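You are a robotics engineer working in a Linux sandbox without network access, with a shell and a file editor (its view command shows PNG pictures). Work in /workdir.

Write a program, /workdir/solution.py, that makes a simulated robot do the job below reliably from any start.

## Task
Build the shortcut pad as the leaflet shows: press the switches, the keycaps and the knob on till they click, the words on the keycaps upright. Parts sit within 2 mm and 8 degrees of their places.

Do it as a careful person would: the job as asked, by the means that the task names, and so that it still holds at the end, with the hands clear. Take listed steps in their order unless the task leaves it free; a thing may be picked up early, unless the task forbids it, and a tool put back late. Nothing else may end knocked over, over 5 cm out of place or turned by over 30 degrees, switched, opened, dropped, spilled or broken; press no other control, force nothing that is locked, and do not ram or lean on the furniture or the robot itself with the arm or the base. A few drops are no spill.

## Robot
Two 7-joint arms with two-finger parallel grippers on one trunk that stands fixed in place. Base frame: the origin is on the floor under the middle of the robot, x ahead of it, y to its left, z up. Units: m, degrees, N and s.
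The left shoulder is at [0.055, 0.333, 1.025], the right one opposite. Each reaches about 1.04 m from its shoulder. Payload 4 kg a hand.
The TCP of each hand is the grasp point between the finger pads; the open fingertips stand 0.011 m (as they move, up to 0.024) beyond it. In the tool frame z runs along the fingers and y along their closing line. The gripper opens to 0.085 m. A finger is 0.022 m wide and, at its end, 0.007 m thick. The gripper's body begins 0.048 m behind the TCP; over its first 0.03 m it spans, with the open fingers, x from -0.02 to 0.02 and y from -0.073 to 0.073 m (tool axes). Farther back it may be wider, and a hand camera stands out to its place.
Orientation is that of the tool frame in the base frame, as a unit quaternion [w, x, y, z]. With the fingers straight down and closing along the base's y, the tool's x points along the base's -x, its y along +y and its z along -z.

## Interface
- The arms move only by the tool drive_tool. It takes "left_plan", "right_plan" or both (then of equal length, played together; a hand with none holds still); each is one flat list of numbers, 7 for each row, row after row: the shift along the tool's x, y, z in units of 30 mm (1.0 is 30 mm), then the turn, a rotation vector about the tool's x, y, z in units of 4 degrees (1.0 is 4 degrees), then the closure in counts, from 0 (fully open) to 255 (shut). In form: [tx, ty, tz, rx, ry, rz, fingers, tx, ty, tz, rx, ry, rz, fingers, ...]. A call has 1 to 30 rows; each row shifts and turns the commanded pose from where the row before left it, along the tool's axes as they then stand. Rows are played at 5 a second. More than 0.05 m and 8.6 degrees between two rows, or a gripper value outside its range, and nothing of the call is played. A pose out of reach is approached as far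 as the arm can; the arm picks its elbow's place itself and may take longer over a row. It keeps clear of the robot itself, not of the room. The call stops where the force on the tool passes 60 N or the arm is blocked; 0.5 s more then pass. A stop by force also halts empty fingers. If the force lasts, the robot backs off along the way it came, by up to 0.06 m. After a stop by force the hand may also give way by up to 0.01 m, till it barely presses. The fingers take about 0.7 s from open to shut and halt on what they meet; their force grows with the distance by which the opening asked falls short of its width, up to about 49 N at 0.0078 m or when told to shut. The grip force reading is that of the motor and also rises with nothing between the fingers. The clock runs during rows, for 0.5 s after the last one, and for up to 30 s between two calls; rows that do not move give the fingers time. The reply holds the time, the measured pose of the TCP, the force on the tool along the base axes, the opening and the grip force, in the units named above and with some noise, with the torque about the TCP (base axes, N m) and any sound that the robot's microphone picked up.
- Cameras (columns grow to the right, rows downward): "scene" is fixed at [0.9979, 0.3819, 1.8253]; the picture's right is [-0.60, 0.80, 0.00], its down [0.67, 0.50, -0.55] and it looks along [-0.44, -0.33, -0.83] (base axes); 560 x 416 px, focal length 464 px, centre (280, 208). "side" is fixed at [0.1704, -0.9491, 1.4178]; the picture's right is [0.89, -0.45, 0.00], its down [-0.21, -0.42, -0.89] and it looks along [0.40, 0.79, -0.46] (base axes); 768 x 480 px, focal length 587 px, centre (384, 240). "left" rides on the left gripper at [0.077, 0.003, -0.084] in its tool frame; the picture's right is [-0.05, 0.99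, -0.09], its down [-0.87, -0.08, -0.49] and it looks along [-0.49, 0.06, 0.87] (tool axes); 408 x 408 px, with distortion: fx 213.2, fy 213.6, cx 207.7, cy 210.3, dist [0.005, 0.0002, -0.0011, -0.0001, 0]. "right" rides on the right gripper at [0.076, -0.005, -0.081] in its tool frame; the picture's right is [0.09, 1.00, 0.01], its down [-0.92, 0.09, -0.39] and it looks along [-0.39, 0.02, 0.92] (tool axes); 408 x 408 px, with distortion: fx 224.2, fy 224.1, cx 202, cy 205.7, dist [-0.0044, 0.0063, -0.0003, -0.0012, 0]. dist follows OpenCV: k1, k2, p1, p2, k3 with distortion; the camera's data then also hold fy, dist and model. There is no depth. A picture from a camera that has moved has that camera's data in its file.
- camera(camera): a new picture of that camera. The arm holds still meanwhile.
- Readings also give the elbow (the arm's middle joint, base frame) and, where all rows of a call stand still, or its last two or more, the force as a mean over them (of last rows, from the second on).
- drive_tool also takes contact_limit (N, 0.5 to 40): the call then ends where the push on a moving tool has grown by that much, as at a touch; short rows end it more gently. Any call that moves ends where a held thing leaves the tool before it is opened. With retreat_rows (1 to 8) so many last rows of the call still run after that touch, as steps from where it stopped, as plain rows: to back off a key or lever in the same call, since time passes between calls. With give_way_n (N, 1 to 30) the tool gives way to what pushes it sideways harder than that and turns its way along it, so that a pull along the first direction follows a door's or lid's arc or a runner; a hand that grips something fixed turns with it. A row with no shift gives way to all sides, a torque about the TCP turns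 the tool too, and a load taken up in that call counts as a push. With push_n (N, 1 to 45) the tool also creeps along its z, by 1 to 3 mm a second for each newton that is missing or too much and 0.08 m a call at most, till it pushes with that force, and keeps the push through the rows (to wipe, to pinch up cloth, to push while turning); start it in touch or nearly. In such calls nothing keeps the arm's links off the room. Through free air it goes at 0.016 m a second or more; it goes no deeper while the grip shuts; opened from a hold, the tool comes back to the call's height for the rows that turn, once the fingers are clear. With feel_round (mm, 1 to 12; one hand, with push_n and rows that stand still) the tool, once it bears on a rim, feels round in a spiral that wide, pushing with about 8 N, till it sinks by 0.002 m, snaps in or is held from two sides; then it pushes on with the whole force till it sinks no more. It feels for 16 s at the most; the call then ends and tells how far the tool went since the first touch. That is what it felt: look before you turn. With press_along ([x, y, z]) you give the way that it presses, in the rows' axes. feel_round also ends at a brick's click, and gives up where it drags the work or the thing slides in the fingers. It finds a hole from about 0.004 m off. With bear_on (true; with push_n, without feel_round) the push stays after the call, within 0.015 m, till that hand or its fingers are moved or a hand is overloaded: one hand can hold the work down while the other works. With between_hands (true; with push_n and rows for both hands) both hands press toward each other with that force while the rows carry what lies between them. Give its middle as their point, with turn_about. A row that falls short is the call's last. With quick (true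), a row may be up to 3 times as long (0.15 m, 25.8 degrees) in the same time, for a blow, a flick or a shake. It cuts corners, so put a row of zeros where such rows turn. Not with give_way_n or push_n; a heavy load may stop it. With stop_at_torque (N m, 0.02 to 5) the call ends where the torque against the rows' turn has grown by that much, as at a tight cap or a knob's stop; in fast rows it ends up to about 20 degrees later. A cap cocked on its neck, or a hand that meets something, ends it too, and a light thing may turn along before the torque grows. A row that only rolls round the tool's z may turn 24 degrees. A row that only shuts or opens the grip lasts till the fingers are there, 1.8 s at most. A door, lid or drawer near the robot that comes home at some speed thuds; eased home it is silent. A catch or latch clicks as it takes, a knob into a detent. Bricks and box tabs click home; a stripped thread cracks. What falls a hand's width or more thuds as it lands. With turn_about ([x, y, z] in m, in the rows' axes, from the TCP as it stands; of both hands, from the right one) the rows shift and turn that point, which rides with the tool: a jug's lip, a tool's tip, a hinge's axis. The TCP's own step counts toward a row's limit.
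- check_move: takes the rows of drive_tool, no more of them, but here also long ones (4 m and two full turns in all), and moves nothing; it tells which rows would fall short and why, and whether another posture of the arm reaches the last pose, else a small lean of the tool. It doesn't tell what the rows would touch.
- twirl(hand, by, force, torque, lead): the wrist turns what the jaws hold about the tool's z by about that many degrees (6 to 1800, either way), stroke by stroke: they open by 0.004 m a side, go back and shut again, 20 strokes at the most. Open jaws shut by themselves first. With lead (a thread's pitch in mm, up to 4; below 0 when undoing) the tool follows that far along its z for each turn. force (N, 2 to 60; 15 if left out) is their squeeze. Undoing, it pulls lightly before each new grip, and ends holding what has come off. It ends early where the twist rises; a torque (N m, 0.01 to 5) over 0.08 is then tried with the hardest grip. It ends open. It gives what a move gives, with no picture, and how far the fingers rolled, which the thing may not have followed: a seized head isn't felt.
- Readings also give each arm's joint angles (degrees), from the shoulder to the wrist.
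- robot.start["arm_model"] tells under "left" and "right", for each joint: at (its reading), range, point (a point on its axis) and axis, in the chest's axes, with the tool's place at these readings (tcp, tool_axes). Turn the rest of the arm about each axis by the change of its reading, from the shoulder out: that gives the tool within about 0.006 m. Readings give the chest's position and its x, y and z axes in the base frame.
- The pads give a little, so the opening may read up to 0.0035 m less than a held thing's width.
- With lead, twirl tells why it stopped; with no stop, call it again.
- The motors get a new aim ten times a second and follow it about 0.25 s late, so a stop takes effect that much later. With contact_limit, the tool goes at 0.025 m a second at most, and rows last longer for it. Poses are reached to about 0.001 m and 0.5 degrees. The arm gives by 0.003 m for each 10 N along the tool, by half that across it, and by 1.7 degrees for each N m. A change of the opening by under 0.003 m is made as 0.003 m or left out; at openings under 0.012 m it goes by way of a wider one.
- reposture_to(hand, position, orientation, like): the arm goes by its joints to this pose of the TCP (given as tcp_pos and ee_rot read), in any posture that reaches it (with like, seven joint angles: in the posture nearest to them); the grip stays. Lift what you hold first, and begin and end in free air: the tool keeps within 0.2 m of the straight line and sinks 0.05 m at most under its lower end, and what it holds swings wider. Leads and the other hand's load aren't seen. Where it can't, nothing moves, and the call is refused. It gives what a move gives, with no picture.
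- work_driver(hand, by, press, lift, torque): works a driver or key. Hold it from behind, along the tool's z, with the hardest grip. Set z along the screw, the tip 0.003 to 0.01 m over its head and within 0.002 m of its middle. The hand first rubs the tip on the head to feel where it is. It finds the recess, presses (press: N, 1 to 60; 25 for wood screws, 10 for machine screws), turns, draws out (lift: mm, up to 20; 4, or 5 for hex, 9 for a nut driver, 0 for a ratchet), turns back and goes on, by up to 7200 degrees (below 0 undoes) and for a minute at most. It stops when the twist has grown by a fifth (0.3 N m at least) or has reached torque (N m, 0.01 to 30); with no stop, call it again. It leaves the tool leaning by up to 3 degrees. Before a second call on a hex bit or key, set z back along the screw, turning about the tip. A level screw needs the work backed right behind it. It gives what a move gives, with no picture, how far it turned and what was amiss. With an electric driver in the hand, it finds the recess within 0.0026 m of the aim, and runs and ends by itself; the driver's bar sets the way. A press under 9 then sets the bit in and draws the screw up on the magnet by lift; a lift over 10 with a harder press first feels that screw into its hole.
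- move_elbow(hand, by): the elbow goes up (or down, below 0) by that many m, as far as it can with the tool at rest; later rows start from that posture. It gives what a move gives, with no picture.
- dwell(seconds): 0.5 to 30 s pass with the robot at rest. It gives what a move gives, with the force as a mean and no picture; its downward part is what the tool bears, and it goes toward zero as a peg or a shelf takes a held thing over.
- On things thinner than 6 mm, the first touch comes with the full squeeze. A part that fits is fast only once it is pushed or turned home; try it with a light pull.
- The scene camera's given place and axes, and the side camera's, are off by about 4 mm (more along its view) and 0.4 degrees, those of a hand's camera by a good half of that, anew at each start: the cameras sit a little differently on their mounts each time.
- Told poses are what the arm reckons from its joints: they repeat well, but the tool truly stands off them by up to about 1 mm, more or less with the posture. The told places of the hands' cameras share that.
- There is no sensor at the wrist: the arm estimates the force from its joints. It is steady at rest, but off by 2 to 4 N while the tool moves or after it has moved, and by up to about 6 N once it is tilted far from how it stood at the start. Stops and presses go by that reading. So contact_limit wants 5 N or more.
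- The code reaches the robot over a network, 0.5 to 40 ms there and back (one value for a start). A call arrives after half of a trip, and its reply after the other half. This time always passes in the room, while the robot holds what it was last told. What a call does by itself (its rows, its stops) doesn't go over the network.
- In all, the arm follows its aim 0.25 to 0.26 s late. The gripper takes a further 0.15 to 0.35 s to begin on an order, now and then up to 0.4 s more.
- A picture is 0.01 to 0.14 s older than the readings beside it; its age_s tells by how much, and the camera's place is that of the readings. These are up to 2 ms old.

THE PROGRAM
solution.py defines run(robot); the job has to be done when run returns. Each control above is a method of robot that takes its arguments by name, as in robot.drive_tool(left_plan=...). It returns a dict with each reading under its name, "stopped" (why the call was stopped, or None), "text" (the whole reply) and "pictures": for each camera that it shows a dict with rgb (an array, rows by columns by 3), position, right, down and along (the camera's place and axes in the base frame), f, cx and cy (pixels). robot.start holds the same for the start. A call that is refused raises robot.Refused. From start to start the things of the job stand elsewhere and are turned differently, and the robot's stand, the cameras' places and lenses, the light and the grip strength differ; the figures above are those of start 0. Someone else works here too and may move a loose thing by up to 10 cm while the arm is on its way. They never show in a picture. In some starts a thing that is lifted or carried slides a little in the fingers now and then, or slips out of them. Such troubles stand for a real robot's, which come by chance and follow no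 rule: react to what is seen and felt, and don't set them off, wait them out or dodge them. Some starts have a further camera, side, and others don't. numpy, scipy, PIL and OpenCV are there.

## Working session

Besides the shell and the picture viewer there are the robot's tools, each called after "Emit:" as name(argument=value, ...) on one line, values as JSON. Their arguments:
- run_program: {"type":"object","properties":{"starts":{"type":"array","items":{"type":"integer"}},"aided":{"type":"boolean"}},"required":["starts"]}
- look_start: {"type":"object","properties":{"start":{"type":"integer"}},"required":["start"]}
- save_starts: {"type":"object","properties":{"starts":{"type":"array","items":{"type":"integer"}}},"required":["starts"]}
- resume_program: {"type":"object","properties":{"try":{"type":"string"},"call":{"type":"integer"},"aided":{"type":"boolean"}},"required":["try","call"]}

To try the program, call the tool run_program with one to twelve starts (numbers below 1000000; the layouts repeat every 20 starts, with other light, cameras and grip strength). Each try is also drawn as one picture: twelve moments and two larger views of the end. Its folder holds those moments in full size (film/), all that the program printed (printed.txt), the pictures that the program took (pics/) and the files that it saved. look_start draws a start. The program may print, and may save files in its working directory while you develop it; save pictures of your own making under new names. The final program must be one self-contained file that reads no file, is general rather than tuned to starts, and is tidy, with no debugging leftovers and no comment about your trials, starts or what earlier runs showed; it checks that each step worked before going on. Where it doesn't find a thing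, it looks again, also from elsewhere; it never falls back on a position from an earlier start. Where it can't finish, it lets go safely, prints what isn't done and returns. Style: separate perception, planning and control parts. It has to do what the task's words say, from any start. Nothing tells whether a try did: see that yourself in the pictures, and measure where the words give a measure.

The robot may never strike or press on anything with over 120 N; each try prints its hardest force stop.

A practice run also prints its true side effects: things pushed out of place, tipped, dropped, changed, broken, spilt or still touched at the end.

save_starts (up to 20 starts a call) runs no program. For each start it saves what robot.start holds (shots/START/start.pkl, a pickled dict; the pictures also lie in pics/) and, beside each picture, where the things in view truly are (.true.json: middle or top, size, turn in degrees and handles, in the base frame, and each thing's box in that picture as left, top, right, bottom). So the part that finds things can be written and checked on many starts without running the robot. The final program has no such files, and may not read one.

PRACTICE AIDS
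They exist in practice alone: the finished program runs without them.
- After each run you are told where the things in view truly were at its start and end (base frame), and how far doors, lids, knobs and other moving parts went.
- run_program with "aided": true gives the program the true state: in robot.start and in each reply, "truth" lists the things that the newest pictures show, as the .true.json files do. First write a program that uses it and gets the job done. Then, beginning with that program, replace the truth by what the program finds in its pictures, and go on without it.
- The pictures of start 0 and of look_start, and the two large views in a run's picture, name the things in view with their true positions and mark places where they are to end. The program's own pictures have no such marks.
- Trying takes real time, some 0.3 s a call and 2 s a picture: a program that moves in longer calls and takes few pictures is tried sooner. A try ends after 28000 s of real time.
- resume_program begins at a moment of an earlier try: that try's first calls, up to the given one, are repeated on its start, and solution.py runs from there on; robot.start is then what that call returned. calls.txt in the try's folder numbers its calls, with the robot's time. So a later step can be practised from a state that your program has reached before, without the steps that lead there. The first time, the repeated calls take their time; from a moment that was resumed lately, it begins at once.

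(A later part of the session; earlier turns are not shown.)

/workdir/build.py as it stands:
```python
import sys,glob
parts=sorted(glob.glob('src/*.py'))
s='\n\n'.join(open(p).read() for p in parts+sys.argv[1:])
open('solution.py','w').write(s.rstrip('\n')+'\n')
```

```bash
cd /workdir && cp -r src src_bak_035 && cat src/10_base.py src/30_view.py src/35_case.py
```

```text
"""Builds the shortcut pad: six switches, six keycaps and the knob, each pressed on till it clicks."""
import copy
import itertools
from dataclasses import dataclass, replace

import cv2
import numpy as np
from scipy.ndimage import gaussian_filter1d, maximum_filter
from scipy.optimize import least_squares
from scipy.spatial.transform import Rotation

# ---------------------------------------------------------------------------------------- geometry

MM = 1e-3
UP = np.array([0.0, 0.0, 1.0])
QUARTERS = (0, 90, 180, 270)


class Trouble(Exception):
    """A step did not work."""


class Slip(Trouble):
    """A part has left the fingers."""


class Stuck(Trouble):
    """A hand has not got to where it was sent."""


class Missing(Trouble):
    """Something is not to be found anywhere."""


def spin(degrees):
    """Rotation about the vertical."""
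    c, s = np.cos(np.radians(degrees)), np.sin(np.radians(degrees))
    return np.array([[c, -s, 0.0], [s, c, 0.0], [0.0, 0.0, 1.0]])


def fingertip(opening):
    """How far the fingertips stand beyond the TCP."""
    return 0.0246 - 0.0136 * (max(opening, 0.0) / 0.085) ** 2.7


def wrap(angle, period=360.0):
    return (angle + period / 2) % period - period / 2


def heading(vector):
    return float(np.degrees(np.arctan2(vector[1], vector[0])))


def flat(vector):
    """Length of vectors as seen from above."""
    vector = np.asarray(vector)
    return np.hypot(vector[..., 0], vector[..., 1])


def unit(vector):
    return vector / np.linalg.norm(vector, axis=-1, keepdims=True)


def at_height(point, z):
    return np.array([point[0], point[1], z])


def ramp(value, zero, one):
    return np.clip((value - zero) / (one - zero), 0.0, 1.0)


@dataclass
class Pose:
    """An upright frame: its origin and its turn about the vertical, in degrees."""
    pos: np.ndarray
    yaw: float = 0.0

    def world(self, points):
        return np.asarray(points, float) @ spin(self.yaw).T + self.pos

    def local(self, points):
        return (np.asarray(points, float) - self.pos) @ spin(self.yaw)

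    def moved(self, x=0.0, y=0.0, z=0.0, yaw=0.0):
        return Pose(self.world([x, y, z]), self.yaw + yaw)


@dataclass
class Body:
    """A frame that may lie anyhow: its origin, and its axes as columns."""
    pos: np.ndarray
    axes: np.ndarray

    def world(self, points):
        return np.asarray(points, float) @ self.axes.T + self.pos

    def overturned(self):
        return Body(self.pos, self.axes * [1, -1, -1])

    @property
    def tilt(self):
        return float(np.degrees(np.arccos(np.clip(self.axes[2, 2], -1, 1))))


@dataclass
class Hand:
    """A pose of a hand with its fingers down: the TCP, the yaw, and a pitch that lifts the camera."""
    pos: np.ndarray
    yaw: float
    pitch: float = 0.0

    @property
    def axes(self):
        c, s = np.cos(np.radians(self.pitch)), np.sin(np.radians(self.pitch))
        return spin(self.yaw) @ np.array([[-c, 0.0, -s], [0.0, 1.0, 0.0], [s, 0.0, -c]])

    def world(self, points):
        return np.asarray(points, float) @ self.axes.T + self.pos

    def shifted(self, by):
        return replace(self, pos=self.pos + by)

    def at(self, z):
        return replace(self, pos=at_height(self.pos, z))

    def bringing(self, point, to):
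        """The hand shifted so that a point of its tool frame comes to a place."""
        return self.shifted(to - self.world(point))
# ---------------------------------------------------------------------------- perception: pictures


class View:
    """A picture from a hand's camera, with what of it the gripper leaves free."""

    def __init__(self, picture, tcp, hand_axes, opening, holding, mount):
        self.rgb = picture["rgb"].astype(np.float32)
        self.told_axes = np.array([picture["right"], picture["down"], picture["along"]], float).T
        self.told_pos = np.array(picture["position"], float)
        self.hand_axes = hand_axes
        self.focal = np.array([picture["f"], picture.get("fy", picture["f"])], float)
        self.centre = np.array([picture["cx"], picture["cy"]], float) - 0.5
        self.dist = np.array(picture.get("dist", np.zeros(5)), float)
        self._mount(mount)
        free = np.zeros(self.rgb.shape[:2], np.uint8)
        free[1:-1, 1:-1] = 1
        for solid in gripper_solids(opening, holding):
            corners = self.project(solid @ hand_axes.T + tcp)
            cv2.fillConvexPoly(free, cv2.convexHull(corners.round().astype(np.int32)), 0)
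        self.room = cv2.distanceTransform(free, cv2.DIST_L2, 3)

    def _mount(self, mount):
        self.pos = self.told_pos + self.hand_axes @ mount[:3] * MM
        self.axes = self.told_axes @ Rotation.from_rotvec(mount[3:], degrees=True).as_matrix()

    def remounted(self, mount):
        """The same picture, its camera off its told place by mount (mm, then degrees)."""
        view = copy.copy(self)
        view._mount(mount)
        return view

    def project(self, points):
        p = (np.asarray(points, float) - self.pos) @ self.axes
        depth = np.maximum(p[..., 2], 1e-3)
        x, y = np.clip(p[..., 0] / depth, -3, 3), np.clip(p[..., 1] / depth, -3, 3)
        k1, k2, p1, p2, k3 = self.dist
        r2 = np.minimum(x * x + y * y, 2.5)
        gain = 1 + r2 * (k1 + r2 * (k2 + r2 * k3))
        u = x * gain + 2 * p1 * x * y + p2 * (r2 + 2 * x * x)
        v = y * gain + p1 * (r2 + 2 * y * y) + 2 * p2 * x * y
        return np.stack([u, v], -1) * self.focal + self.centre

    def shows(self, pixels, margin=1):
        """Whether pixels lie that far inside the picture and clear of the gripper."""
        return self.sample(pixels, self.room) > margin

    def sample(self, pixels, image=None):
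        image = self.rgb if image is None else image
        grid = pixels.reshape(len(pixels), -1, 2).astype(np.float32)
        values = cv2.remap(image, grid[..., 0], grid[..., 1], cv2.INTER_CUBIC,
                           borderMode=cv2.BORDER_REPLICATE)
        return values.reshape(pixels.shape[:-1] + image.shape[2:])


class Plan:
    """A level plane of a view as seen from above; columns run along the frame's x, rows along y."""

    def __init__(self, view, frame, size, step):
        self.step = step
        self.x, self.y = grid(size, step)
        self.points = frame.world(np.stack([self.x, self.y, np.zeros_like(self.x)], -1))
        pixels = view.project(self.points)
        self.rgb, self.seen = np.maximum(view.sample(pixels), 0), view.shows(pixels)

    def mean(self, values, kernel, least=0.5):
        """Mean of the seen values under a kernel at every point; what is too little seen fades."""
        kernel = (kernel / kernel.sum()).astype(np.float32)
        total, seen = (cv2.filter2D(v.astype(np.float32), -1, kernel, borderType=cv2.BORDER_CONSTANT)
                       for v in (values * self.seen, self.seen))
        return total / np.maximum(seen, least)

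    def peaks(self, score, least, apart):
        """Indices of the highest places of a score, best first."""
        top = (score == maximum_filter(score, int(apart / self.step) | 1)) & (score > least)
        return sorted(zip(*np.nonzero(top)), key=lambda index: -score[index])


def grid(size, step):
    """Coordinates of an odd number of samples each way, centred on zero."""
    nx, ny = (int(side / step / 2) for side in size)
    return np.meshgrid(np.arange(-nx, nx + 1) * step, np.arange(-ny, ny + 1) * step)


def gripper_solids(opening, holding):
    """Corners of convex solids round the fingers, their links and the palm, in the tool frame."""
    def solid(*sections):
        return np.array([[sign * half, y, z] for half, ys, z in sections
                         for y in ys for sign in (1, -1)])

    pad, tip = opening / 2, fingertip(opening)
    solids = [solid((0.022, (-0.075, 0.075), -0.047), (0.035, (-0.075, 0.075), -0.07))]
    for side in ([1, 1, 1], [1, -1, 1]):
        solids.append(side * solid((0.011, (pad, pad + 0.008), tip),
                                   (0.011, (pad, pad + 0.016), tip - 0.039)))
        solids.append(side * solid((0.016, (pad, pad + 0.025), tip - 0.038),
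                                   (0.02, (pad / 2, 0.075), -0.06)))
    if holding:
        solids.append(solid((pad, (-pad, pad), 0.032), (pad, (-pad, pad), 0.012)))
    return solids


def tints(rgb):
    """Warmth (red over blue) and greenness (green over the mean of the two), as logarithms."""
    red, green, blue = np.moveaxis(np.log(rgb + 10.0), -1, 0)
    return red - blue, green - (red + blue) / 2


def outline(length, width, spacing, inset):
    """Points round a rectangle and the outward normal at each."""
    points, normals = [], []
    for nx, ny in ((1, 0), (-1, 0), (0, 1), (0, -1)):
        half = (width if nx else length) / 2 - inset
        for t in np.linspace(-half, half, int(2 * half / spacing) + 1):
            points.append([nx * length / 2 + t * abs(ny), ny * width / 2 + t * abs(nx), 0.0])
            normals.append([nx, ny, 0.0])
    return np.array(points), np.array(normals)


def seek_edges(view, points, normals, reach, image=None, along=2):
    """The strongest edge within reach pixels across each of some level model edges.

    Gives its pixel, the direction across it and its strength, which is 0 where there is none."""
    pixels = view.project(points)
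    tangent = view.project(points + np.cross(normals, UP) * MM) - pixels
    tangent /= np.linalg.norm(tangent, axis=1, keepdims=True) + 1e-9
    across = tangent[:, ::-1] * [1, -1]
    steps = np.arange(-reach - 2, reach + 2.01, 0.25)
    probes = (pixels[:, None, None] + steps[None, :, None, None] * across[:, None, None]
              + np.arange(-along, along + 1)[None, None, :, None] * tangent[:, None, None])
    profile = view.sample(probes, image).mean(2).reshape(len(points), len(steps), -1)
    slope = 4 * np.linalg.norm(gaussian_filter1d(profile, 2.5, axis=1, order=1), axis=2)
    peak = slope[:, 8:-8].argmax(1) + 8
    before, best, after = (slope[np.arange(len(peak)), peak + k] for k in (-1, 0, 1))
    offset = steps[peak] + 0.125 * (before - after) / np.minimum(before - 2 * best + after, -1e-6)
    real = (best >= before) & (best >= after)
    return pixels + np.where(real, offset, 0)[:, None] * across, across, best * real
# ---------------------------------------------------------------------------- perception: the case


def bench_tone(plan):
    """Warmth, greenness and brightness of the bench's wood: the warmer part of what is bright."""
    warmth, greenness = tints(plan.rgb)
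    level = plan.rgb.mean(2)
    if plan.seen.sum() < 300:
        return None
    wood = plan.seen & (level >= np.percentile(level[plan.seen], 60))
    wood &= warmth >= np.percentile(warmth[wood], 60)
    return [float(np.median(values[wood])) for values in (warmth, greenness, level)]


def guess_case(view, centre, span):
    """Scored guesses at the case's plate round centre: dark, untinted rectangles on the bench."""
    plan = Plan(view, Pose(centre), span, 2.5 * MM)
    tone = bench_tone(plan)
    if tone is None:
        return []
    cooler = tone[0] - tints(plan.rgb)[0]
    dark = ramp(plan.rgb.mean(2) / tone[2], 0.8, 0.5)
    plate = ramp(cooler, 0.2, 0.35) * ramp(cooler - tone[0], 0.7, 0.45) * (0.4 + 0.6 * dark)
    offsets = np.stack(grid((0.23, 0.23), plan.step), -1)
    yaws, scores = np.arange(-180, 0, 4), []
    for yaw in yaws:
        beyond = (abs(offsets @ spin(yaw)[:2, :2]) - CASE_SIZE / 2).max(-1) / MM
        inside = plan.mean(plate, (beyond < -2) * (0.3 + (beyond > -12)), 0.7)
        scores.append(inside + plan.mean(1 - plate, (beyond > 2) & (beyond < 14), 0.7) - 1)
    score, yaw = np.max(scores, 0), yaws[np.argmax(scores, 0)]
    return [(score[i], Pose(plan.points[i], float(yaw[i]))) for i in plan.peaks(score, 0.25, 0.08)[:3]]


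@dataclass
class CaseFit:
    """The plate's pose, the camera's mount, and the share of the outline that is met in each view."""
    pose: Pose
    mount: np.ndarray
    support: np.ndarray = None

    def vector(self):
        return np.r_[self.pose.pos / MM, self.pose.yaw, self.mount]

    @staticmethod
    def of(vector):
        return CaseFit(Pose(vector[:3] * MM, vector[3]), vector[4:].copy())


class CaseOutline:
    """The plate's outline in one view, sought in a colour mix that is blind to the plate's sheen."""
    MODEL, NORMALS = outline(*CASE_SIZE, 4 * MM, 3 * MM)

    def __init__(self, view, pose):
        red, _, blue = np.median(Plan(view, pose, 0.9 * CASE_SIZE, 3 * MM).rgb, (0, 1)) + 1
        self.view = view
        self.image = view.rgb[..., 0] - view.rgb[..., 2] * np.float32(np.clip(red / blue, 0.7, 1.2))

    def seek(self, fit, reach):
        view = self.view.remounted(fit.mount)
        points, outward = fit.pose.world(self.MODEL), self.NORMALS @ spin(fit.pose.yaw).T
        self.edges, self.across, strength = seek_edges(view, points, outward, reach, self.image)
        against_bench = ((view.pos - points) * outward).sum(1) < 0
        self.sought = against_bench & view.shows(view.project(points), reach + 3)
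        self.found = self.sought & (strength > 2.5)

    def misses(self, fit):
        pixels = self.view.remounted(fit.mount).project(fit.pose.world(self.MODEL))
        return ((pixels - self.edges) * self.across).sum(1)

    def support(self, fit):
        met = self.found & (abs(self.misses(fit)) < 1.0)
        both_ways = (abs(self.NORMALS[met, :2]).sum(0) >= 8).all()
        return both_ways * met.sum() / max(self.sought.sum(), 1)


def fit_case(views, start, shift=50.0, height=0.0, mount=0.0):
    """Fits the plate's outline to views; the arguments tell how freely each quantity may change."""
    doubt = np.r_[shift, shift, height, shift, [mount] * 3, [mount / 8] * 3]
    free = doubt > 0
    outlines = [CaseOutline(view, start.pose) for view in views]

    def changed(change):
        vector = start.vector()
        vector[free] += change
        return CaseFit.of(vector)

    def residuals(change):
        fit = changed(change)
        return np.concatenate([each.misses(fit)[each.found] for each in outlines]
                              + [0.2 * change / doubt[free]] * 25)

    change = np.zeros(free.sum())
    for reach in (12, 7, 4, 3):
        for each in outlines:
            each.seek(changed(change), reach)
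        change = least_squares(residuals, change, loss="cauchy", f_scale=reach / 6).x
    fit = changed(change)
    fit.support = np.array([each.support(fit) for each in outlines])
    return fit


def keys_to_the_left(views, case):
    """The case's pose, turned so that its sockets lie to the left and its shaft to the right."""
    def busyness(pose):
        spreads = []
        for place in SOCKETS[::3]:
            plans = [Plan(view, pose.moved(*place), (22 * MM, 22 * MM), MM) for view in views]
            spreads.append(np.median([np.log(plan.rgb + 10).std((0, 1)).sum()
                                      for plan in plans if plan.seen.all()] or [0.0]))
        return min(spreads)
    return max((case, Pose(case.pos, wrap(case.yaw + 180))), key=busyness)


def case_stands(view, fit):
    """Whether what a view shows of the plate's outline is still where a fit has it."""
    edges = CaseOutline(view, fit.pose)
    edges.seek(fit, 7)
    return (edges.found & (abs(edges.misses(fit)) < 2.5)).sum() > max(0.6 * edges.sought.sum(), 4)


def white_balance(views, case):
    """Gains for red, green and blue that give the plate its own, slightly cool grey."""
    plans = [Plan(view, case, 0.9 * CASE_SIZE, 2 * MM) for view in views]
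    warmth, greenness = np.median(tints(np.concatenate([plan.rgb[plan.seen] for plan in plans])), 1)
    return np.exp([-(warmth + 0.05) / 2, -greenness, (warmth + 0.05) / 2])


def find_case(view, last, **doubts):
    """The case in one view, sought round its last fit; None if it is not there."""
    for _, guess in guess_case(view, last.pose.pos, (0.5, 0.5)):
        fit = fit_case([view], CaseFit(guess, last.mount), **doubts)
        if fit.support[0] > 0.85:
            fit.pose.yaw = last.pose.yaw + wrap(fit.pose.yaw - last.pose.yaw, 180)
            return fit
    return None
```

```bash
cd /workdir && cat src/40_parts.py src/45_stray.py
```

```text
# ----------------------------------------------------------------------- perception: upright parts


def face_outline(shape, spacing):
    """Points round a part's top face and their outward normals."""
    if shape is not KNOB:
        return outline(shape.width, shape.width, spacing, 2.5 * MM)
    angles = np.arange(0, 2 * np.pi, 2 * spacing / shape.width)
    normals = np.stack([np.cos(angles), np.sin(angles), 0 * angles], 1)
    return normals * shape.width / 2, normals


def outline_likeness(plan, shape):
    """How well each point of a plan is ringed by the outline of a top face, and at what yaw."""
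    by_y, by_x = np.gradient(cv2.GaussianBlur(np.log(plan.rgb + 20), (0, 0), 0.7 * MM / plan.step),
                             plan.step / MM, axis=(0, 1))
    slopes = np.array([np.linalg.norm(by_x * float(np.cos(angle)) + by_y * float(np.sin(angle)), axis=2)
                       for angle in np.radians(np.arange(0, 180, 10))])
    edges = np.tanh(np.maximum(slopes - 1.5 * np.roll(slopes, 9, 0) - 0.005, 0) / 0.035)
    points, normals = face_outline(shape, 2.5 * MM)
    yaws, scores = np.arange(0, 1 if shape is KNOB else 90, 10), []
    for yaw in yaws:
        offsets = np.round(points @ spin(yaw).T / plan.step).astype(int)
        met = [np.roll(edges[round((heading(normal) + yaw) / 10) % 18], -offset[1::-1], (0, 1))
               for offset, normal in zip(offsets, normals)]
        sides = [side.mean(0) for side in np.array_split(np.array(met), 4)]
        scores.append(np.sqrt(np.mean(sides, 0) * np.min(sides, 0)))
    return np.max(scores, 0), yaws[np.argmax(scores, 0)]


def colour_likeness(plan, kind):
    """How much the colours round each point of a plan are those of a part."""
    radius = np.hypot(*grid((0.046, 0.046), plan.step)) / MM
    face, around = radius < 0.42 * kind.shape.width / MM, (radius > 17) & (radius < 22)
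    hue, saturation, _ = cv2.split(cv2.cvtColor(plan.rgb + 5, cv2.COLOR_RGB2HSV))
    pale = ramp(saturation, 0.55, 0.3)
    if kind.shape is SWITCH:
        redness, housing = np.log((plan.rgb[..., 0] + 10) / (plan.rgb[..., 1] + 10)), face & (radius > 4.7)
        stem = plan.mean(redness, radius < 2.6) - plan.mean(redness, housing)
        return ramp(stem, 0.1, 0.4) * ramp(plan.mean(pale, housing), 0.2, 0.7)
    if kind.hue is not None:
        alike = ramp(abs(wrap(hue - kind.hue)), 38, 16) * ramp(saturation, 0.12, 0.26)
        stands_out = plan.mean(alike * saturation, face) - plan.mean(alike * saturation, around)
        return ramp(plan.mean(alike, face), 0.2, 0.7) * ramp(stands_out, 0.02, 0.12)
    untinted = plan.mean(ramp(saturation, 0.4, 0.2), face)
    whiteness = np.log(plan.rgb.min(2) + 10)
    lighter = plan.mean(whiteness, face) - plan.mean(whiteness, around, 0.1)
    return untinted * (ramp(lighter, -0.8, -0.3) if kind.shape is KNOB else ramp(lighter, 0.0, 0.15))


def spot_parts(view, kind, centre, span, step=MM):
    """Scored poses of top faces of one kind in the level plane round centre, best first."""
    plan = Plan(view, Pose(centre), (span, span), step)
    ringed, yaw = outline_likeness(plan, kind.shape)
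    score = cv2.GaussianBlur(ringed * colour_likeness(plan, kind) * plan.seen, (0, 0), 0.6 * MM / step)
    return [(score[i], Pose(plan.points[i], float(yaw[i]))) for i in plan.peaks(score, 0.35, 0.025)]


def agreed_places(sightings):
    """The places at which several views, each with its list of sightings, show a part; best first."""
    voted, places = [], []
    for _, face in itertools.chain(*sightings):
        votes = sorted(max([score for score, other in seen if flat(other.pos - face.pos) < 5 * MM] + [0])
                       for seen in sightings)
        voted.append((sum(votes[-3:]) * (votes[-2] > 0), face.pos))
    for votes, pos in sorted(voted, key=lambda each: -each[0]):
        if votes and all(flat(pos - other) > 12 * MM for other in places):
            places.append(pos)
    return places


def fit_face(view, shape, face):
    """Fits a top face's outline to a view; gives its pose and the share of the outline that is met."""
    model, normals = face_outline(shape, MM)
    doubt = np.array([5.0, 5.0, 10.0, 0.3])

    def pose(change):
        return face.moved(*change[:2] * MM, yaw=change[2])

    def rim(change):
        return pose(change).world(model + normals * change[3] * MM)

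    def misses(change):
        return ((view.project(rim(change)) - edges) * across).sum(1)[found]

    change = np.zeros(4)
    for reach in (5, 3, 2):
        points, outward = rim(change), normals @ spin(pose(change).yaw).T
        edges, across, strength = seek_edges(view, points, outward, reach, along=1)
        no_wall = ((view.pos - points) * outward).sum(1) < 0.03
        found = no_wall & (strength > 3) & view.shows(edges, 2)
        change = least_squares(lambda c: np.r_[misses(c), 0.2 * c / doubt], change,
                               loss="cauchy", f_scale=reach / 5).x
    return pose(change), (abs(change[3]) < 1.0) * (abs(misses(change)) < 1.0).sum() / no_wall.sum()


def word_picture(word, plan):
    """A word as it is printed across a keycap, drawn on a plan's grid."""
    letters = []
    for letter in word:
        canvas = cv2.putText(np.zeros((140, 140), np.uint8), letter, (20, 115),
                             cv2.FONT_HERSHEY_SIMPLEX, 4, 255, 18)
        left, top, width, height = cv2.boundingRect(canvas)
        gap = 0 if letter in "AVYT" else 6
        letters.append(cv2.resize(canvas[top:top + height, left - gap:left + width + gap], (width + 2 * gap, 100)))
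    strip = np.hstack(letters).astype(np.float32)
    columns = (plan.x / (14.5 * MM) + 0.5) * strip.shape[1]
    rows = (0.5 - plan.y / (14.5 * MM / len(word))) * strip.shape[0]
    drawn = cv2.remap(strip, columns.astype(np.float32), rows.astype(np.float32), cv2.INTER_LINEAR)
    return cv2.GaussianBlur(drawn, (0, 0), 0.35 * MM / plan.step)


def word_matches(view, kind, face):
    """How well a keycap's word matches at each of the four quarter turns from the face's yaw."""
    def strokes(image):
        return image - cv2.GaussianBlur(image, (0, 0), 5)

    plan = Plan(view, face, (17.6 * MM, 17.6 * MM), 0.2 * MM)
    ink = strokes(plan.rgb.mean(2)) * (-1 if kind.word in ("UNDO", "PLAY") else 1)
    word = strokes(word_picture(kind.word, plan))[32:-32, 5:-5]
    return np.array([cv2.matchTemplate(np.rot90(ink, turns).copy(), word, cv2.TM_CCOEFF_NORMED).max()
                     for turns in range(4)])


def stem_contrast(view, face):
    """How much redder the middle of a face is than the reddest of its four sides."""
    spots = [face] + [face.moved(yaw=turn).moved(5.5 * MM) for turn in QUARTERS]
    red, green, _ = np.log([Plan(view, spot, (3 * MM, 3 * MM), MM).rgb.mean((0, 1)) + 10 for spot in spots]).T
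    return (red - green)[0] - (red - green)[1:].max()


def identify(view, kind, face):
    """The exact pose of a top face, turned so that its word is upright; None if it is something else."""
    face, support = fit_face(view, kind.shape, face)
    if kind.shape is SWITCH and stem_contrast(view, face) < 0.25:
        return None
    if not kind.word:
        return face if support > 0.6 else None
    matches = word_matches(view, kind, face)
    return face.moved(yaw=QUARTERS[matches.argmax()]) if matches.max() > 0.6 else None


def surrounding_tints(view, shape, pos):
    """Warmth and greenness of the ground round a part."""
    plan = Plan(view, Pose(pos), (0.05, 0.05), MM)
    ring = abs(np.hypot(plan.x, plan.y) - min(shape.width, 19 * MM)) < 4 * MM
    return [np.median(tint[ring]) for tint in tints(plan.rgb)]


class Surroundings:
    """How far each point round a part lies from whatever is not plain ground, such as a tray's rim."""

    def __init__(self, view, shape, foot, bench):
        rise = max(bench + TRAY_RIM - foot.pos[2], TRAY_RIM - TRAY_FLOOR)
        self.foot, self.rim = foot, foot.pos[2] + rise
        self.plan = plan = Plan(view, foot.moved(z=rise), (0.1, 0.1), 0.5 * MM)
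        (warmth, greenness), ground = tints(plan.rgb), surrounding_tints(view, shape, foot.pos)
        lit = plan.rgb.max(2) > 0.65 * np.median(plan.rgb.max(2))
        tinted = np.hypot(warmth - ground[0], greenness - ground[1]) > 0.28
        warmer, cooler = warmth > max(ground[0], 0) + 0.2, (ground[0] > 0.15) & (warmth < ground[0] / 3)
        other = plan.seen & (lit & tinted | warmer | cooler)
        camera = foot.local(view.pos)
        for x, y in ((0, 0), camera[:2] * rise / camera[2]):
            other &= np.maximum(abs(plan.x - x), abs(plan.y - y)) > shape.width / 2 + 2 * MM
        for kind in UNTINTED:
            for _, face in spot_parts(view, kind, foot.pos + kind.shape.face * UP, 0.12):
                if flat(face.pos - foot.pos) > 0.8 * shape.width and identify(view, kind, face):
                    other |= flat(plan.points - face.pos) < KNOB.width / 2 - RIM_WIDTH
        other = cv2.morphologyEx(other.astype(np.uint8), cv2.MORPH_OPEN, np.ones((7, 7), np.uint8))
        self.distance = np.minimum(cv2.distanceTransform(1 - other, cv2.DIST_L2, 5), 100) * plan.step

    def room(self, points):
        middle = len(self.distance) // 2
        column, row = np.clip(np.round(self.foot.local(points)[:, :2] / self.plan.step), -middle, middle).T.astype(int)
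        return self.distance[row + middle, column + middle] - RIM_WIDTH

    def way_out(self, relief):
        """The level direction in which there is most room."""
        ways = np.array([spin(yaw)[:, 0] for yaw in range(0, 360, 15)])
        places = self.foot.pos + 15 * MM * ways
        open_ground = relief.under(places, 13 * MM) < self.foot.pos[2] + 8 * MM
        return ways[(self.room(places) + open_ground).argmax()]


def find_wall(views, wood, start):
    """The straight edge of a pale stand that lies ahead of the frame start; its x points into it."""
    x, _ = grid((0.05, 0.09), 2 * MM)
    edges = []
    for view, yaw in itertools.product(views, np.arange(-39, 40, 3)):
        plan = Plan(view, start.moved(yaw=yaw).moved(0.1), (0.2, 0.3), 2 * MM)
        cooler = wood - tints(plan.rgb)[0]
        stand = ramp(cooler, 0.1, 0.25) * ramp(cooler - wood, 0.5, 0.3)
        bench = ramp(abs(cooler), 0.25, 0.1)
        score = plan.mean(stand, (x > 0) * (1 + 3 * (x < 5 * MM)), 1) * plan.mean(bench, (x < 0) & (x > -7 * MM), 1)
        edges += [(score[i], Pose(plan.points[i], start.yaw + yaw)) for i in plan.peaks(score, 0.4, 0.1)[:1]]
    return max(edges, key=lambda edge: edge[0], default=(0, None))[1]
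# ----------------------------------------------------------------------- perception: tumbled parts


def colour_match(rgb, kind, upward):
    """How well colours suit places on a part that face its top (1) or its foot (-1) that much."""
    hue, saturation, level = cv2.split(cv2.cvtColor(rgb + (5 if kind.hue else 30), cv2.COLOR_RGB2HSV))
    if kind.hue:
        return ramp(abs(wrap(hue - kind.hue)), 38, 16) * ramp(saturation, 0.12, 0.26)
    pale = ramp(saturation, 0.4, 0.2)
    if kind.shape is SWITCH:
        return pale * (1 - np.clip(2.5 * upward * (1 - 2 * ramp(level, 90, 160)), 0, 1))
    return pale if kind.shape is KNOB else pale * ramp(level, 90, 160)


def body_edges(shape):
    """Halves of the edges that span a part's body, one for each direction."""
    count = 6 if shape is KNOB else 2
    half = shape.width / 2 * np.tan(np.pi / 2 / count)
    return np.array([half * spin(180 * k / count)[:, 0] for k in range(count)] + [shape.face / 2 * UP])


def body_points(shape):
    """Points on the two end faces of a part's body."""
    rim = face_outline(shape, 7 * MM)[0] if shape is KNOB else outline(shape.width, shape.width, 7 * MM, 0)[0]
    return np.concatenate([np.r_[0.95 * rim, [0 * UP]] + way * shape.face / 2 * UP for way in (-1, 1)])


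def silhouette_likeness(views, kind, middles, turns, slack, faint=0.1):
    """For each pose of a part, how well its silhouettes divide its own colours from others in the views."""
    edges = body_edges(kind.shape) @ turns.transpose(0, 2, 1)
    angles = np.radians(np.arange(0, 360, 15))[:, None]
    total, count = 0.0, 0.0
    for view in views:
        rays = unit(middles - view.pos)[:, None]
        right = unit(np.cross(view.axes[:, 1], rays))
        spokes = right * np.cos(angles) + np.cross(rays, right) * np.sin(angles)
        normals = np.cross(rays, edges).transpose(0, 2, 1)
        radii = (abs(edges @ normals).sum(1, keepdims=True) / (abs(spokes @ normals) + 1e-9)).min(2, keepdims=True)
        pixels = [view.project(middles[:, None] + spokes * out) for out in (0.7 * radii, radii - slack, radii + slack)]
        own, inside, outside = (np.maximum(view.sample(each), 0) for each in pixels)
        step = np.log((inside + 20) / (outside + 20))
        contrast = np.tanh(np.linalg.norm(step - 0.7 * step.mean(2, keepdims=True), axis=2) / faint)
        seen = view.shows(pixels[2])
        met = colour_match(own, kind, (unit(spokes - rays) * turns[:, None, :, 2]).sum(2)) * contrast
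        if kind.shape is SWITCH:
            stem = np.maximum(view.sample(view.project(middles + STEM * turns[:, :, 2])), 0)
            met = 0.85 * met + 0.25 * ramp(np.log((stem[:, :1] + 20) / (stem[:, 1:2] + 20)), 0.3, 0.7)
        total, count = total + (met * seen).mean(1), count + seen.mean(1)
    return total / np.maximum(count, 2.5)


def fit_body(views, kind, middle, relief, tilts):
    """The best pose of a part near a place, with its score, by ever finer random trials from some tilts."""
    random, square = np.random.default_rng(0), not any(np.mod(tilts, 90))
    angles = np.c_[random.uniform(0, 360, 900), random.choice(tilts, 900), random.uniform(0, 90 * (not square), 900)]
    middles, turns = middle + random.normal(0, 2.5 * MM, (900, 3)), Rotation.from_euler("ZYZ", angles, degrees=True)
    for slack in np.array([3, 2.5, 2, 1.6, 1.3, 1, 0.8, 0.6, 0.6, 0.6]) * MM:
        axes = turns.as_matrix()
        points = middles[:, None] + body_points(kind.shape) @ axes.transpose(0, 2, 1)
        lift = (points[..., 2] - relief.under(points, -1.5 * MM)).min(1)
        resting = ramp(lift, -15 * MM, -0.5 * MM) * ramp(lift, 40 * MM, 7 * MM)
        scores = resting * silhouette_likeness(views, kind, middles, axes, slack, max(0.1, 0.2 * MM / slack))
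        parents = np.repeat(np.argsort(-scores)[:25], 8 if square else 20)
        best = scores.max() * (1.0 if square else 0.96), Body(middles[parents[0]], axes[parents[0]])
        changes = slack * random.uniform(0.05, 1.0, (len(parents), 1)) * random.normal(size=(len(parents), 6))
        changes[:, 3:5] *= not square
        middles = middles[parents] + changes[:, :3]
        turns = Rotation.from_rotvec(changes[:, 3:] / (6 * MM)) * turns[parents]
    return best


def hollowness(views, shape, body):
    """Above zero if the views show a hole in a body's upper end, below zero if they show none."""
    end, evidence = Body(body.world(shape.face / 2 * UP), body.axes), 0.0
    for view in views:
        plan = Plan(view, end, (15 * MM, 15 * MM), 0.5 * MM)
        level = cv2.GaussianBlur(np.log(plan.rgb.max(2) + 10), (0, 0), 1.5)
        ring = np.min([np.roll(level, way, axis) for way in (-9, 9) for axis in (0, 1)], 0)
        depth = (ring - level)[np.hypot(plan.x, plan.y) < 2.5 * MM].max()
        facing = unit(view.pos - end.pos) @ body.axes[:, 2]
        evidence += plan.seen.all() * ramp(facing, 0.15, 1.0) * np.clip(depth - 0.22, -0.3, 0.3)
    return evidence


def find_bodies(views, kind, centre, span, relief):
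    """Scored poses of parts of one kind that lie anyhow round centre, best first."""
    x, y = grid((span, span), 4 * MM)
    spots = centre + np.stack([x, y, 0 * x], -1).reshape(-1, 3)
    spots[:, 2] = relief.under(spots) + kind.shape.face / 2
    middles = np.concatenate([spots + rise * MM * UP for rise in (1, 8, 16)])
    lies = Rotation.from_euler("ZY", [(0, 0), (0, 180)] + [(yaw, 90) for yaw in range(0, 360, 72)], degrees=True)
    scores = np.max([silhouette_likeness(views, kind, middles, lie[None], 4 * MM) for lie in lies.as_matrix()], 0)
    fits = []
    while len(fits) < 8 and scores.max() > 0.3:
        middle = middles[scores.argmax()]
        scores[flat(middles - middle) < 14 * MM] = 0
        _, body = max((fit_body(views, kind, middle, relief, np.arange(0, 181, step)) for step in (90, 10)),
                      key=lambda fit: fit[0])
        if kind.shape is not SWITCH:
            body = min(body, body.overturned(), key=lambda each: hollowness(views, kind.shape, each))
        score = silhouette_likeness(views, kind, body.pos[None], body.axes[None], MM)
        if kind.shape is KNOB:
            # The pad's own greys and whites easily pass for the knob.
            score -= 0.1 * ramp(relief.under(body.pos[None], 2 * MM) - relief.case.pos[2], -CASE_HEIGHT, CASE_HEIGHT)
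        fits.append((score[0], body))
    return sorted(fits, key=lambda fit: -fit[0])
```

```bash
cd /workdir; python3 build.py && python3 -m pyflakes solution.py 2>&1 | head; wc -l solution.py; grep -n 'open(\|pickle\|truth' solution.py; cat chk.py | head -30
```

```text
python3.13: No module named pyflakes
1860 solution.py
import sys,re,glob,os
for d in sorted(glob.glob('/workdir/runs/'+sys.argv[1]))[:1]: print(d,[f for f in os.listdir(d) if not f.startswith('shot')])
```

```bash
cd /workdir && python3 build.py dbg.py
```

```text
(no output)
```

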